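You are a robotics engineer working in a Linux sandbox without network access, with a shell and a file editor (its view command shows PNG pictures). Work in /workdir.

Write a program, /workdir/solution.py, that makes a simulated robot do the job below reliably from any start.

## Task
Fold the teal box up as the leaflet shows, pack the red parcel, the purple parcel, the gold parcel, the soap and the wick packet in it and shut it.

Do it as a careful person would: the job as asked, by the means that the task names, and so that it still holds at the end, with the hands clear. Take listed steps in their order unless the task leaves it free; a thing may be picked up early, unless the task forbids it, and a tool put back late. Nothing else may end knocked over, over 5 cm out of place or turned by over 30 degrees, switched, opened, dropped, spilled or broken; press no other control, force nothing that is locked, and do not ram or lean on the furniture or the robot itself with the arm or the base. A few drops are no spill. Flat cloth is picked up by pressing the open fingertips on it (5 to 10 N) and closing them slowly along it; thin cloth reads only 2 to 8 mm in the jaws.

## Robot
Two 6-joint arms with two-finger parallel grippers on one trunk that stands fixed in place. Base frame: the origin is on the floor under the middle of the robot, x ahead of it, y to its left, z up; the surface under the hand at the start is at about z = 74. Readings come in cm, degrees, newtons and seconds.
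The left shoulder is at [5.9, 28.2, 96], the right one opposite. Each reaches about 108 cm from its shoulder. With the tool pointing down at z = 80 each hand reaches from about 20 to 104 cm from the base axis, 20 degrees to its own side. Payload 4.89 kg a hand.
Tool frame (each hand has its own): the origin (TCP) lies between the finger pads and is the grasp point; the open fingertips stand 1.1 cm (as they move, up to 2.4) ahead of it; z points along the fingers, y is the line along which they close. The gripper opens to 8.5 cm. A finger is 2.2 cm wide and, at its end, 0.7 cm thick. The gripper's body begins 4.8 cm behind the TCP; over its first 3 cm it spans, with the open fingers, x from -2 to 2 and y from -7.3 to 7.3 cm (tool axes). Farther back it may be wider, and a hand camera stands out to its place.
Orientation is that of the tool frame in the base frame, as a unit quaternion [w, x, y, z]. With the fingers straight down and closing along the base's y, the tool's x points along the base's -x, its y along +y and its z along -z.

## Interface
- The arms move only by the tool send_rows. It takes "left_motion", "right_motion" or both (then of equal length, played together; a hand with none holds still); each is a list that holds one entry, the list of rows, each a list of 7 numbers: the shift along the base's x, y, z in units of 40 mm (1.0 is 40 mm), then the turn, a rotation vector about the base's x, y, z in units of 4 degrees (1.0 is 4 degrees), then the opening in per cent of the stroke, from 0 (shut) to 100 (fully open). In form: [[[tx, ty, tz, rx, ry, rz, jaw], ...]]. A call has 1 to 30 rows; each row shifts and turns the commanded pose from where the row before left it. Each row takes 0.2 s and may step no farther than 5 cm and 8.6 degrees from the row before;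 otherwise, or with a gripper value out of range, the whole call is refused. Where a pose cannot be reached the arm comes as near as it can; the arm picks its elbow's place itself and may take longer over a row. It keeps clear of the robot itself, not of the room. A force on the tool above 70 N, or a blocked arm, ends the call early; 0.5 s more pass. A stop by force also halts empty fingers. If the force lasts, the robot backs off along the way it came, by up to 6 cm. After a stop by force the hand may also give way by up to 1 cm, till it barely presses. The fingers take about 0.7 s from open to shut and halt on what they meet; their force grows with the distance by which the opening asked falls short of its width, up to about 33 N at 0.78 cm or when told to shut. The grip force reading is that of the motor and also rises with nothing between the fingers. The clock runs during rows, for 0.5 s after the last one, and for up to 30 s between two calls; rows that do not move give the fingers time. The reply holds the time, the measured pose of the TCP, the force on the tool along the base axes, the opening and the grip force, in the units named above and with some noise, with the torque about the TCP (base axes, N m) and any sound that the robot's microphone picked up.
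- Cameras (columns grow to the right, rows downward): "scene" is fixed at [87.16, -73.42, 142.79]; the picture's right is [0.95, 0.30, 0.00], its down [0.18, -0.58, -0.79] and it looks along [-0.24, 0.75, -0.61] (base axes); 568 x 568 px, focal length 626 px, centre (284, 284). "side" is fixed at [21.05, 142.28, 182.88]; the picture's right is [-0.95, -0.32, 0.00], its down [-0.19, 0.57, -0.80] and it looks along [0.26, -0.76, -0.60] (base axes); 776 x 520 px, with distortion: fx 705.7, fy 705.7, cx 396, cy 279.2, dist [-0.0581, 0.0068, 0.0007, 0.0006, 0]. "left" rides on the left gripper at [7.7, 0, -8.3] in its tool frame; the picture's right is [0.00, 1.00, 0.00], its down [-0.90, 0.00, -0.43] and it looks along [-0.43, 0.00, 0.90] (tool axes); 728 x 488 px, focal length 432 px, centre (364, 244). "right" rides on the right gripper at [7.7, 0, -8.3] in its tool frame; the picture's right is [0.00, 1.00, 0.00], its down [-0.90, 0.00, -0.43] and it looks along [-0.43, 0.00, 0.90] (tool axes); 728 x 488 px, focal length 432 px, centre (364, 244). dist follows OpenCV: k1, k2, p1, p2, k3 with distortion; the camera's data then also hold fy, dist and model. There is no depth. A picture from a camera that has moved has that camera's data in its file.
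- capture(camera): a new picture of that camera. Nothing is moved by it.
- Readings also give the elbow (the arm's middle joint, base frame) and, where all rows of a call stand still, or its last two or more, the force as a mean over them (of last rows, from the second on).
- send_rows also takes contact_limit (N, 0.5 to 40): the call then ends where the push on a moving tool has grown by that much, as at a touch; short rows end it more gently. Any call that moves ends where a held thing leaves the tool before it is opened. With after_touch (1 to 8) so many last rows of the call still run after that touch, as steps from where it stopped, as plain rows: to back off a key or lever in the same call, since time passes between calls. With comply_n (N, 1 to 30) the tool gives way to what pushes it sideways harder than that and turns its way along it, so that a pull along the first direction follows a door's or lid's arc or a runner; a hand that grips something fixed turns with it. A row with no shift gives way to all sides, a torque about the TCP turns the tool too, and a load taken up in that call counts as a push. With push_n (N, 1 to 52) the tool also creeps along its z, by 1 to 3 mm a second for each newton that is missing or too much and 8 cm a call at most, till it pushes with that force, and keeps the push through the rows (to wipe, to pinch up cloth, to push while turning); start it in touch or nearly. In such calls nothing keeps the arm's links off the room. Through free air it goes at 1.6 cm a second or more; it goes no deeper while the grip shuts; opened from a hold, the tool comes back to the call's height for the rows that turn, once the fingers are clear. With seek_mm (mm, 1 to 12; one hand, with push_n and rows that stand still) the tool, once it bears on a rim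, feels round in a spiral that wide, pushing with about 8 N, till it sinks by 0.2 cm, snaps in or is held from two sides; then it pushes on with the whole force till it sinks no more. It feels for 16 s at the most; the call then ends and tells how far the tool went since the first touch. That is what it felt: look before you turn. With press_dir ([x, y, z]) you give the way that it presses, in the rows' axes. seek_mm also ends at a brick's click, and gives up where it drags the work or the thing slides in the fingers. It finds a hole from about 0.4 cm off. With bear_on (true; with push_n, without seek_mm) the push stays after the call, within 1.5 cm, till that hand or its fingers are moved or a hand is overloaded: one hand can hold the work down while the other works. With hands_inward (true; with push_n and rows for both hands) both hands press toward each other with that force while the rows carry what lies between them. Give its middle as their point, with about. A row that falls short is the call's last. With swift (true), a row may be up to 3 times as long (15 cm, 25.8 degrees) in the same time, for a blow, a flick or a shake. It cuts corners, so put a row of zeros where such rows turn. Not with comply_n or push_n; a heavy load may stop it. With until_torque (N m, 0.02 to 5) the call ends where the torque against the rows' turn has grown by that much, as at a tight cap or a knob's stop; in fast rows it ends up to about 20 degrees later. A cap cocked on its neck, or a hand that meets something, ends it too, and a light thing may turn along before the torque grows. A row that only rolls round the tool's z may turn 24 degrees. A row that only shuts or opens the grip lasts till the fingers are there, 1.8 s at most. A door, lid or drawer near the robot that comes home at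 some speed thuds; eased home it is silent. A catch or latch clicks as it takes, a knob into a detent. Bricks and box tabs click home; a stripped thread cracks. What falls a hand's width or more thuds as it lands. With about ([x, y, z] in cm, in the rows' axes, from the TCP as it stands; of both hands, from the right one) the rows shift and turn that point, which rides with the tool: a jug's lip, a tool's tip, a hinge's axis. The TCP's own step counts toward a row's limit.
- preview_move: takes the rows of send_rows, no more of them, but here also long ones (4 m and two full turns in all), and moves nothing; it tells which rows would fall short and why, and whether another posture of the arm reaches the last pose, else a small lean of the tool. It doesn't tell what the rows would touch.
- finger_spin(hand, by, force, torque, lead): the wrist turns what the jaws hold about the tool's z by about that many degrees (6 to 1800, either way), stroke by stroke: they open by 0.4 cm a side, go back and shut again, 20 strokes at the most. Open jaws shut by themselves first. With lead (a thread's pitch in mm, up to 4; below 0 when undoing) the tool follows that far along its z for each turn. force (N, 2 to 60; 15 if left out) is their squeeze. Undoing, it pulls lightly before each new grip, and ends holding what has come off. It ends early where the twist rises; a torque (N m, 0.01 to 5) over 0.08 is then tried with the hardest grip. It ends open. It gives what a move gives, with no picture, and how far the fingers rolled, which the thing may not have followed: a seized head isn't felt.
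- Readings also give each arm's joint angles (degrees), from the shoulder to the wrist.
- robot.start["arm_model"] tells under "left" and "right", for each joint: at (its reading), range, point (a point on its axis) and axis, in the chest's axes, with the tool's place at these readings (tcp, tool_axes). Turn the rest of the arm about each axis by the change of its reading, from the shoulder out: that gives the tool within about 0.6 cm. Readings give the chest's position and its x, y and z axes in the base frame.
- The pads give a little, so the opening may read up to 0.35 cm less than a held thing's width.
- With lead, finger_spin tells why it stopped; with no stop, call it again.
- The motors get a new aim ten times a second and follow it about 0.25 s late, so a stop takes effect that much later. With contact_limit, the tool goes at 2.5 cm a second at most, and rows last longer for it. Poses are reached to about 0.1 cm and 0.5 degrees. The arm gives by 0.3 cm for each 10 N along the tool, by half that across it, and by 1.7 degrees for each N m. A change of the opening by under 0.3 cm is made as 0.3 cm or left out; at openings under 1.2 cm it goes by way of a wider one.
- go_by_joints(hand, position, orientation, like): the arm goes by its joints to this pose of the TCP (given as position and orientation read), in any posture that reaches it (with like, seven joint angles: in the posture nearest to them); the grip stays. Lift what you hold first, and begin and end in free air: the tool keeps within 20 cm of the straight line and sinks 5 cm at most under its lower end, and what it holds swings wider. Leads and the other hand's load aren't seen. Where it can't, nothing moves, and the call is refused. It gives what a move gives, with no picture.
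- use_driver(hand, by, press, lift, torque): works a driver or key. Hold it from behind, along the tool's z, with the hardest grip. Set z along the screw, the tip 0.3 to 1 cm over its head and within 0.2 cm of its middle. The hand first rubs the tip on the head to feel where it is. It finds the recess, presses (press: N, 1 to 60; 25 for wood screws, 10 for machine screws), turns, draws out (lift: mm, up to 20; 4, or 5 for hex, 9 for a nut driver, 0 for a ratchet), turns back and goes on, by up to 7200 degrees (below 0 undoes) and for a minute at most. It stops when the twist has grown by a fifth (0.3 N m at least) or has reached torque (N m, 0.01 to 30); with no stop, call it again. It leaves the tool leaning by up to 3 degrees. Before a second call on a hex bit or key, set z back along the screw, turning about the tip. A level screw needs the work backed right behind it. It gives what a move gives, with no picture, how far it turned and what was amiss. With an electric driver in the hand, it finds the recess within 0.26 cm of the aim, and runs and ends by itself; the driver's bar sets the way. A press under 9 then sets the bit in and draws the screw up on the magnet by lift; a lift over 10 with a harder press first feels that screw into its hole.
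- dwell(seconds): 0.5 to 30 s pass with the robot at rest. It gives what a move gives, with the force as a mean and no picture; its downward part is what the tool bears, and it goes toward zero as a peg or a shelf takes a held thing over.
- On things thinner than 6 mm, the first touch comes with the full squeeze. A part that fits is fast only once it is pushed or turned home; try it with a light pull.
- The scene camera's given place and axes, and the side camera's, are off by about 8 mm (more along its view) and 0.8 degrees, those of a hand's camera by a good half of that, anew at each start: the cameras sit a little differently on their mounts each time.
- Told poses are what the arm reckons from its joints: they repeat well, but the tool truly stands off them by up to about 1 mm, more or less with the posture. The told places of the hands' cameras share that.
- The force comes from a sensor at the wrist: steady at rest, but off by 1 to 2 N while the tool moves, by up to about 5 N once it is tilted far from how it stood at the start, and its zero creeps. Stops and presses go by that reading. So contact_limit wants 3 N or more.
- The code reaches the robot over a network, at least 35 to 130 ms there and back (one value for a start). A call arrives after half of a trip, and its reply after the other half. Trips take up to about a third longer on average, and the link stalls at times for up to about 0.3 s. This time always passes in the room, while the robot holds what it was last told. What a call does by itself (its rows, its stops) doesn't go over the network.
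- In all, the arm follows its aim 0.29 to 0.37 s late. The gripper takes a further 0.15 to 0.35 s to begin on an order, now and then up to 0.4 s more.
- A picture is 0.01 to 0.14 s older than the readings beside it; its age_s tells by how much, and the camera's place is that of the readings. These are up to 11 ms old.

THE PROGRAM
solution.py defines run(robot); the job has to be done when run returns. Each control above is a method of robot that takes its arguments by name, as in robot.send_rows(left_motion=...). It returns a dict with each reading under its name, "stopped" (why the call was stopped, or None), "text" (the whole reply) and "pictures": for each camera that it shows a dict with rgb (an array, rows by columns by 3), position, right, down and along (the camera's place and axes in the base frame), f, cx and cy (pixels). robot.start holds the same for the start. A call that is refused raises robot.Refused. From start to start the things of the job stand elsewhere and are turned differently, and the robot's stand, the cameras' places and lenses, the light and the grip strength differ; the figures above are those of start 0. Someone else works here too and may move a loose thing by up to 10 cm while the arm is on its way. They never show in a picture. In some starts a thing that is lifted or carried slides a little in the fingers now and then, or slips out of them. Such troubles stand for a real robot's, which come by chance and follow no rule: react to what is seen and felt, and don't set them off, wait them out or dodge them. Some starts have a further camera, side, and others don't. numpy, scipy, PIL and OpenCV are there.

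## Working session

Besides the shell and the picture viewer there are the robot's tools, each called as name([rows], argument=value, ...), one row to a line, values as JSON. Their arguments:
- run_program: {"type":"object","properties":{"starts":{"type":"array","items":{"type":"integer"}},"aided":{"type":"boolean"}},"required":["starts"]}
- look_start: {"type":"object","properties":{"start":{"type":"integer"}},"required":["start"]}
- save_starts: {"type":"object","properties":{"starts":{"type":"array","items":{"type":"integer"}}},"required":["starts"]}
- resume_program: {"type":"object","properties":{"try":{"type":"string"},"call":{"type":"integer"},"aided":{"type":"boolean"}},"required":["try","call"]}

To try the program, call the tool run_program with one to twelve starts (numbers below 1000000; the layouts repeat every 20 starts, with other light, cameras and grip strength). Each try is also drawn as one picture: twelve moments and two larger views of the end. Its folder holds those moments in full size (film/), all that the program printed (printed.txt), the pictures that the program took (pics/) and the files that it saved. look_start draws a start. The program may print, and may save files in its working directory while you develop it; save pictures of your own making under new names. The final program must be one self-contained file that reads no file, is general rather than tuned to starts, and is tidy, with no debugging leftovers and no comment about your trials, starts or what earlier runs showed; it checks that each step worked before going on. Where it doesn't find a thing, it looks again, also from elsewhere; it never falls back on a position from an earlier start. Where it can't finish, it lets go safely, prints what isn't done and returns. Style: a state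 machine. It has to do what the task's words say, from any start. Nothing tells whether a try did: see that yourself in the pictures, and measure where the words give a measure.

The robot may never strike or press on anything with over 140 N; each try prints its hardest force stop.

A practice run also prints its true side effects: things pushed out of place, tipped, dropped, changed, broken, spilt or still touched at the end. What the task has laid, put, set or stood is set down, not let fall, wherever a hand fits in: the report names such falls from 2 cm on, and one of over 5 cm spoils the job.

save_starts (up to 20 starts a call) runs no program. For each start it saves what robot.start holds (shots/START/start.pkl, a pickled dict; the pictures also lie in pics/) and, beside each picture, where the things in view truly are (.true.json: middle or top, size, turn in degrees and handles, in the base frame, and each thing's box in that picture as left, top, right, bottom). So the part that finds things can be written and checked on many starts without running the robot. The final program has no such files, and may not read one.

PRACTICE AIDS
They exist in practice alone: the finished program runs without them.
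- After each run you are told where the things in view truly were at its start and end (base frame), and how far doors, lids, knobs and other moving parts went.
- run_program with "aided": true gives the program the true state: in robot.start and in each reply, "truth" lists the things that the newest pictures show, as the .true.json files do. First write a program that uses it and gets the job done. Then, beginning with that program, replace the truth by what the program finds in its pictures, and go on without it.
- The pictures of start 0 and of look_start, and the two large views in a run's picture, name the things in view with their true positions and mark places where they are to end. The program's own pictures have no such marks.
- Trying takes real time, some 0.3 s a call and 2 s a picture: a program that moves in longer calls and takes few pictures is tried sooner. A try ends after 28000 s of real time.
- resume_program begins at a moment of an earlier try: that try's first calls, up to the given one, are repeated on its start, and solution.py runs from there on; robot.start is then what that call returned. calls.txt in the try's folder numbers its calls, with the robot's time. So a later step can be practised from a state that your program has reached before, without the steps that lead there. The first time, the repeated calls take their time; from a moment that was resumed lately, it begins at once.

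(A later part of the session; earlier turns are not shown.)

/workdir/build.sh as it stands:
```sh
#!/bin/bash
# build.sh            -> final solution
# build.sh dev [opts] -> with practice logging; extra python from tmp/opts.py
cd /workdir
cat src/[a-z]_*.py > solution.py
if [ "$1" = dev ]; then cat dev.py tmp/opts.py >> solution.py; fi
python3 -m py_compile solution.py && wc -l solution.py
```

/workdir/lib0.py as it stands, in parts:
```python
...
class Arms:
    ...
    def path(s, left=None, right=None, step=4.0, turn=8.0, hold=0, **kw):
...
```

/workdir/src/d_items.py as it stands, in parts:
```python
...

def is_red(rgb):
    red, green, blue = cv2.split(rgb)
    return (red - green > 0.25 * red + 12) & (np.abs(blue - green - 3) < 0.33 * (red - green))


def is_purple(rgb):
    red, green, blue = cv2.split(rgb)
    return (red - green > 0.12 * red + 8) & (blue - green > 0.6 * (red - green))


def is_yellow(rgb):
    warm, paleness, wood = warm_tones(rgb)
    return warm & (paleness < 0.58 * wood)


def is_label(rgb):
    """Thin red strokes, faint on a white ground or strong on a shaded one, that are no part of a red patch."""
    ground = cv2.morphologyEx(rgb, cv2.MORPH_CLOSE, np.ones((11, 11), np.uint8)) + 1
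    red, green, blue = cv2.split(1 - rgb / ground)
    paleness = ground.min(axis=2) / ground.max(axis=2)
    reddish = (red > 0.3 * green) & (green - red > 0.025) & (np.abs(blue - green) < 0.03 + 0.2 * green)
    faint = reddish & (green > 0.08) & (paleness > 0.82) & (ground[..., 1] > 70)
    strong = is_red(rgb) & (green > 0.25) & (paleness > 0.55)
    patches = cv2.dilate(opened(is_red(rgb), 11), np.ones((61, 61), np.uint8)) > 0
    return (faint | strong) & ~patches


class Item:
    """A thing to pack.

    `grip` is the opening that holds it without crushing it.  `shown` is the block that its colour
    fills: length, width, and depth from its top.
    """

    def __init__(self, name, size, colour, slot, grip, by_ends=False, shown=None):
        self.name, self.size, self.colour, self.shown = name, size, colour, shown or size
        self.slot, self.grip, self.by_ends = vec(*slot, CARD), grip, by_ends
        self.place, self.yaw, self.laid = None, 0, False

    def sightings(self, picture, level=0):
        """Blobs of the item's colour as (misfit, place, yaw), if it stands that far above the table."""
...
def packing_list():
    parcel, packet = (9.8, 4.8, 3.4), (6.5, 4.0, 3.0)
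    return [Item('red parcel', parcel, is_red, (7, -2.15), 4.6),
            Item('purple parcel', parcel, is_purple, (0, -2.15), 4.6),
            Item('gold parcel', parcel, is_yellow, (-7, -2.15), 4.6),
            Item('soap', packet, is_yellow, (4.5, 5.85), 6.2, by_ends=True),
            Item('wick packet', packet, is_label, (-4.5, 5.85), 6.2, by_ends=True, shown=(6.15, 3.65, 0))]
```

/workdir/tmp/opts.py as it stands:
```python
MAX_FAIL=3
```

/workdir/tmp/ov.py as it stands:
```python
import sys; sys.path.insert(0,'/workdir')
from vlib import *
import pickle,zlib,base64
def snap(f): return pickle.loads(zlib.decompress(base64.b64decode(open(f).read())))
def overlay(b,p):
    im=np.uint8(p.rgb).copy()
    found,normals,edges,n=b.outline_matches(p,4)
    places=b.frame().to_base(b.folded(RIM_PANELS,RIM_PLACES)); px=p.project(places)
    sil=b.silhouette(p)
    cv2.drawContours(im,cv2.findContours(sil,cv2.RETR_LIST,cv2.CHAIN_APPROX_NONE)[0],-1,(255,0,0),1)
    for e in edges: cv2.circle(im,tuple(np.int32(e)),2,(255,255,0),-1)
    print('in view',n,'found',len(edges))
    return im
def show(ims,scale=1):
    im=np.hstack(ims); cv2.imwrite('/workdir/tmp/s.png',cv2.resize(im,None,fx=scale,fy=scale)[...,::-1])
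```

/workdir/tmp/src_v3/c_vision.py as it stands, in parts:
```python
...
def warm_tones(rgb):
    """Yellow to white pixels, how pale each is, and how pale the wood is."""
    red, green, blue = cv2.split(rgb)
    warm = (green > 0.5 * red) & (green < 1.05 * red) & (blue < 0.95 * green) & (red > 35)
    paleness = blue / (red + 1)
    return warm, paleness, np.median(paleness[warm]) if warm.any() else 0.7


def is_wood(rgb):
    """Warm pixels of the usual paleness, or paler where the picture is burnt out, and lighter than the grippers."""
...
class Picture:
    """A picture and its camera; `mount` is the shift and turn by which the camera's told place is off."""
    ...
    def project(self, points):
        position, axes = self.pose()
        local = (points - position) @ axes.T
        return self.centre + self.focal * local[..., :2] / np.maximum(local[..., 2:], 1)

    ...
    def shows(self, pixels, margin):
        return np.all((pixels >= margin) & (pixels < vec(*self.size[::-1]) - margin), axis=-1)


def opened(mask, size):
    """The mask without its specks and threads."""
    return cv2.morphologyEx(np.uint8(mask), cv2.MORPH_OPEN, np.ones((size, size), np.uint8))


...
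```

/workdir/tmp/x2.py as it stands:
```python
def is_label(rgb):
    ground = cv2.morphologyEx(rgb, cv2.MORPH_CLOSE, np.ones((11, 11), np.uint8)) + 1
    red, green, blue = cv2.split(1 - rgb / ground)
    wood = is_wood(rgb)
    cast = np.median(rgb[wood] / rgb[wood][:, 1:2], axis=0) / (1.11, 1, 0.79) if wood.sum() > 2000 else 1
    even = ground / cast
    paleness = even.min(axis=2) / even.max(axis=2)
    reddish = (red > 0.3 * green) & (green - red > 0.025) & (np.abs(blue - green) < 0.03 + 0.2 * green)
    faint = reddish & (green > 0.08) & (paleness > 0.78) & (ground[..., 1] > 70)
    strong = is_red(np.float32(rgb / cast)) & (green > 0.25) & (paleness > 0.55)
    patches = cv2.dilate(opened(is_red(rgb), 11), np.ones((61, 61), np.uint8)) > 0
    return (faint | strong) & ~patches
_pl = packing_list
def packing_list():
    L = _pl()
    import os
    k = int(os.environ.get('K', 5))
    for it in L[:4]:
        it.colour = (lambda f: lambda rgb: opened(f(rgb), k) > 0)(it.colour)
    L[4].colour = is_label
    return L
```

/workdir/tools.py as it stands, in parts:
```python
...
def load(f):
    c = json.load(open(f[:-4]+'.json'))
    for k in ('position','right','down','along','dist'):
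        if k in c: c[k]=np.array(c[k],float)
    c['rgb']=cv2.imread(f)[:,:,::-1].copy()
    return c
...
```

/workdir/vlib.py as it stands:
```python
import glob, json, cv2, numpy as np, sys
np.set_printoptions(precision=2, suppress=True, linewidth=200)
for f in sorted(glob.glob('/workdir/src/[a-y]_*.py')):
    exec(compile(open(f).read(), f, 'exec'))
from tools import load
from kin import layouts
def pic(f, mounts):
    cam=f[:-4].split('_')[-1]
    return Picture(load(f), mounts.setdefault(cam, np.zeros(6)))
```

```bash
cd /workdir; (V=1 K=1 X=tmp/x2.py python3 tmp/reg.py 234; echo; V=1 K=3 X=tmp/x2.py python3 tmp/reg.py 0123 1.06 0.94 1) 2>&1
```

```text
gold | survey n31 miss0 p90 0.06 wrong0 bad0.67 | far n26 miss0 p90 0.05 wrong0 bad9.00 | near n26 miss0 p90 0.06 wrong0 bad9.00 | slot n26 miss0 p90 0.06 wrong0 bad9.00
soap | survey n31 miss0 p90 0.03 wrong0 bad0.25 | far n26 miss1 p90 0.05 wrong1 bad0.03 | near n26 miss1 p90 0.04 wrong1 bad0.03 | slot n26 miss0 p90 0.07 wrong0 bad9.00
wick | survey n31 miss1 p90 0.09 wrong0 bad0.44 | far n23 miss0 p90 0.11 wrong0 bad9.00 | near n23 miss0 p90 0.05 wrong0 bad9.00 | slot n24 miss0 p90 0.13 wrong0 bad9.00
3 survey 046_start60/pics/002_left.png [0.03 0.27]
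3 survey 060_start100/pics/002_left.png [0.02 0.25]
3 far 063_start122/pics/233_right.png [0.27 9.  ]
4 survey 063_start124/pics/002_left.png [0.32 9.  ]
3 far 063_start124/pics/241_right.png [9.   0.03]
3 near 063_start124/pics/243_right.png [9.   0.03]

red  | survey n31 miss0 p90 0.06 wrong0 bad9.00 | far n26 miss0 p90 0.05 wrong0 bad9.00 | near n26 miss0 p90 0.06 wrong0 bad1.01 | slot n26 miss0 p90 0.06 wrong0 bad9.00
purp | survey n31 miss0 p90 0.16 wrong0 bad9.00 | far n24 miss1 p90 0.06 wrong1 bad0.10 | near n24 miss1 p90 0.09 wrong1 bad0.10 | slot n24 miss0 p90 0.06 wrong0 bad9.00
gold | survey n31 miss0 p90 0.07 wrong0 bad0.63 | far n26 miss0 p90 0.05 wrong0 bad9.00 | near n26 miss0 p90 0.06 wrong0 bad9.00 | slot n26 miss0 p90 0.06 wrong0 bad9.00
soap | survey n31 miss0 p90 0.04 wrong0 bad0.24 | far n26 miss2 p90 0.21 wrong1 bad0.03 | near n26 miss1 p90 0.04 wrong1 bad0.03 | slot n26 miss0 p90 0.08 wrong0 bad9.00
3 survey 046_start60/pics/002_left.png [0.02 0.24]
3 survey 060_start100/pics/002_left.png [0.02 0.24]
1 far 060_start100/pics/204_right.png [9.  0.1]
1 near 060_start100/pics/206_right.png [9.  0.1]
3 far 063_start122/pics/233_right.png [0.32 9.  ]
3 far 063_start124/pics/241_right.png [9.   0.03]
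3 near 063_start124/pics/243_right.png [9.   0.03]
```

```bash
cd /workdir; cat > tmp/show1.py <<'EOF'
import sys; sys.path.insert(0,'/workdir/tmp')
from ov import *
import os, vlib
if os.environ.get('X'): exec(open(os.environ['X']).read(), vars(vlib))
cases=pickle.load(open('tmp/cases.pkl','rb'))
tiles=[]
for key in sys.argv[1:]:
    k,name=key.split(':')
    c=[c for c in cases if c[2]==int(k) and name in c[0][0]][0]
    fs,mounts,k,level,place,kind=c; it=vlib.packing_list()[k]
    for f in fs:
        d=load(f); p=Picture(d,mounts[f[:-4].split('_')[-1]])
        px=p.project(place+Z*3)
        if not p.shows(px,5): continue
        u,v=np.int32(px); im=np.uint8(p.rgb); mk=im.copy(); mk[it.colour(p.rgb)>0]=(0,255,0)
        r=60 if kind=='survey' else 110
        t=np.vstack([np.pad(i,((r,r),(r,r),(0,0)))[v:v+2*r,u:u+2*r] for i in (im,mk)])
        tiles.append(cv2.resize(t,(240,480))); print(f,[round(m,2) for m,_,_ in it.sightings(p,level)])
cv2.imwrite('tmp/s.png',np.hstack(tiles[:6])[...,::-1])
EOF
K=1 X=tmp/x2.py python3 tmp/show1.py 3:063_start122/pics/233 4:063_start124/pics/002
```

```text
runs/063_start122/pics/233_right.png [np.float64(0.27), np.float64(0.27)]
runs/063_start124/pics/002_left.png [np.float64(0.32)]
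runs/063_start124/pics/006_left.png [np.float64(0.38)]
runs/063_start124/pics/009_left.png []
```

View /workdir/tmp/s.png

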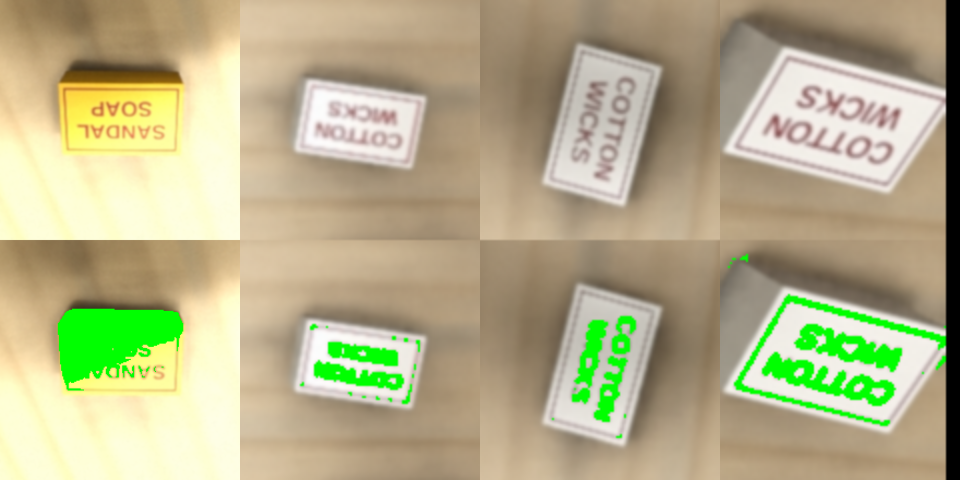

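```bash
cd /workdir; python3 - <<'EOF'
import re
p='src/d_items.py'; s=open(p).read()
a=s.index('def is_red(rgb):'); b=s.index('class Item:')
new='''def is_red(rgb):
    red, green, blue = cv2.split(rgb)
    return (red - green > 0.25 * red + 12) & (np.abs(blue - green - 3) < 0.33 * (red - green))


def is_red_patch(rgb):
    return opened(is_red(rgb), 5)


def is_purple_patch(rgb):
    red, green, blue = cv2.split(rgb)
    return opened((red - green > 0.12 * red + 8) & (blue - green > 0.6 * (red - green)), 3)


def is_yellow(rgb):
    warm, paleness, wood = warm_tones(rgb)
    return warm & (paleness < wood * np.where(rgb[..., 0] > 248, 0.72, 0.58))


def without_cast(rgb):
    """The picture, tinted so that the table has the colour of pale wood."""
    wood = rgb[is_wood(rgb)]
    return rgb * np.float32((1.11, 1, 0.79) / np.median(wood / wood[:, 1:2], axis=0)) if len(wood) > 2000 else rgb


def is_label(rgb):
    """Thin red strokes, faint on a white ground or strong on a shaded one, that are no part of a red patch."""
    even = without_cast(rgb)
    ground = cv2.morphologyEx(even, cv2.MORPH_CLOSE, np.ones((11, 11), np.uint8)) + 1
    red, green, blue = cv2.split(1 - even / ground)
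    paleness = ground.min(axis=2) / ground.max(axis=2)
    reddish = (red > 0.3 * green) & (green - red > 0.025) & (np.abs(blue - green) < 0.03 + 0.2 * green)
    faint = reddish & (green > 0.08) & (paleness > 0.78) & (ground[..., 1] > 70)
    strong = is_red(even) & (green > 0.25) & (paleness > 0.55)
    patches = cv2.dilate(opened(is_red(rgb), 11), np.ones((61, 61), np.uint8)) > 0
    return (faint | strong) & ~patches


'''
s=s[:a]+new+s[b:]
s=s.replace("parcel, is_red, (7","parcel, is_red_patch, (7").replace("parcel, is_purple, (0","parcel, is_purple_patch, (0")
open(p,'w').write(s)
EOF
head -20 tmp/ov.py; cat tmp/vlib.py 2>/dev/null | head -20 || true; ls vlib.py tmp/vlib.py
(V=1 python3 tmp/reg.py 01234; echo; python3 tmp/reg.py 01234 1.06 0.94 1;  echo; python3 tmp/reg.py 01234 0.94 1.06 1) 2>&1
```

```text
import sys; sys.path.insert(0,'/workdir')
from vlib import *
import pickle,zlib,base64
def snap(f): return pickle.loads(zlib.decompress(base64.b64decode(open(f).read())))
def overlay(b,p):
    im=np.uint8(p.rgb).copy()
    found,normals,edges,n=b.outline_matches(p,4)
    places=b.frame().to_base(b.folded(RIM_PANELS,RIM_PLACES)); px=p.project(places)
    sil=b.silhouette(p)
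    cv2.drawContours(im,cv2.findContours(sil,cv2.RETR_LIST,cv2.CHAIN_APPROX_NONE)[0],-1,(255,0,0),1)
    for e in edges: cv2.circle(im,tuple(np.int32(e)),2,(255,255,0),-1)
    print('in view',n,'found',len(edges))
    return im
def show(ims,scale=1):
    im=np.hstack(ims); cv2.imwrite('/workdir/tmp/s.png',cv2.resize(im,None,fx=scale,fy=scale)[...,::-1])
vlib.py
red  | survey n31 miss0 p90 0.06 wrong0 bad9.00 | far n26 miss0 p90 0.05 wrong0 bad9.00 | near n26 miss0 p90 0.06 wrong0 bad9.00 | slot n26 miss0 p90 0.06 wrong0 bad9.00
purp | survey n31 miss0 p90 0.09 wrong0 bad9.00 | far n24 miss1 p90 0.05 wrong1 bad0.10 | near n24 miss1 p90 0.09 wrong1 bad0.10 | slot n24 miss0 p90 0.06 wrong0 bad9.00
gold | survey n31 miss0 p90 0.06 wrong0 bad0.67 | far n26 miss0 p90 0.05 wrong0 bad9.00 | near n26 miss0 p90 0.06 wrong0 bad9.00 | slot n26 miss0 p90 0.06 wrong0 bad9.00
soap | survey n31 miss0 p90 0.03 wrong0 bad0.25 | far n26 miss1 p90 0.05 wrong1 bad0.03 | near n26 miss1 p90 0.04 wrong1 bad0.03 | slot n26 miss0 p90 0.07 wrong0 bad9.00
wick | survey n31 miss1 p90 0.09 wrong0 bad0.44 | far n23 miss0 p90 0.11 wrong0 bad9.00 | near n23 miss0 p90 0.05 wrong0 bad9.00 | slot n24 miss0 p90 0.13 wrong0 bad9.00
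3 survey 046_start60/pics/002_left.png [0.03 0.27]
3 survey 060_start100/pics/002_left.png [0.02 0.25]
1 far 060_start100/pics/204_right.png [9.  0.1]
1 near 060_start100/pics/206_right.png [9.  0.1]
4 survey 063_start124/pics/002_left.png [0.32 9.  ]
3 far 063_start124/pics/241_right.png [9.   0.03]
3 near 063_start124/pics/243_right.png [9.   0.03]

red  | survey n31 miss0 p90 0.07 wrong0 bad9.00 | far n26 miss0 p90 0.05 wrong0 bad9.00 | near n26 miss0 p90 0.06 wrong0 bad1.02 | slot n26 miss0 p90 0.06 wrong0 bad9.00
purp | survey n31 miss0 p90 0.16 wrong0 bad9.00 | far n24 miss1 p90 0.06 wrong1 bad0.10 | near n24 miss1 p90 0.09 wrong1 bad0.10 | slot n24 miss0 p90 0.06 wrong0 bad9.00
gold | survey n31 miss0 p90 0.05 wrong0 bad0.60 | far n26 miss0 p90 0.05 wrong0 bad9.00 | near n26 miss0 p90 0.05 wrong0 bad9.00 | slot n26 miss0 p90 0.06 wrong0 bad2.46
soap | survey n31 miss0 p90 0.03 wrong0 bad0.25 | far n26 miss1 p90 0.04 wrong1 bad0.03 | near n26 miss1 p90 0.04 wrong1 bad0.03 | slot n26 miss0 p90 0.08 wrong0 bad9.00
wick | survey n31 miss0 p90 0.07 wrong0 bad0.47 | far n23 miss0 p90 0.10 wrong0 bad9.00 | near n23 miss0 p90 0.05 wrong0 bad9.00 | slot n24 miss1 p90 0.17 wrong0 bad9.00

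red  | survey n31 miss0 p90 0.07 wrong0 bad1.08 | far n26 miss0 p90 0.05 wrong0 bad9.00 | near n26 miss0 p90 0.06 wrong0 bad9.00 | slot n26 miss0 p90 0.06 wrong0 bad9.00
purp | survey n31 miss0 p90 0.07 wrong0 bad9.00 | far n24 miss1 p90 0.05 wrong1 bad0.10 | near n24 miss1 p90 0.08 wrong1 bad0.10 | slot n24 miss0 p90 0.06 wrong0 bad9.00
gold | survey n31 miss0 p90 0.06 wrong0 bad0.67 | far n26 miss0 p90 0.05 wrong0 bad9.00 | near n26 miss0 p90 0.06 wrong0 bad9.00 | slot n26 miss0 p90 0.07 wrong0 bad9.00
soap | survey n31 miss0 p90 0.03 wrong0 bad0.25 | far n26 miss2 p90 0.10 wrong1 bad0.03 | near n26 miss1 p90 0.04 wrong1 bad0.03 | slot n26 miss0 p90 0.08 wrong0 bad9.00
wick | survey n31 miss1 p90 0.09 wrong0 bad0.23 | far n23 miss0 p90 0.11 wrong0 bad9.00 | near n23 miss0 p90 0.05 wrong0 bad9.00 | slot n24 miss0 p90 0.14 wrong0 bad9.00ls: cannot access 'tmp/vlib.py': No such file or directory
```

```bash
cd /workdir; awk 'length>120{print FILENAME": "FNR": "length}' src/*.py; echo "MAX_FAIL=4" > tmp/opts.py; ./build.sh dev
```

```text
src/h_job.py: 165: 121
1529 solution.py
```

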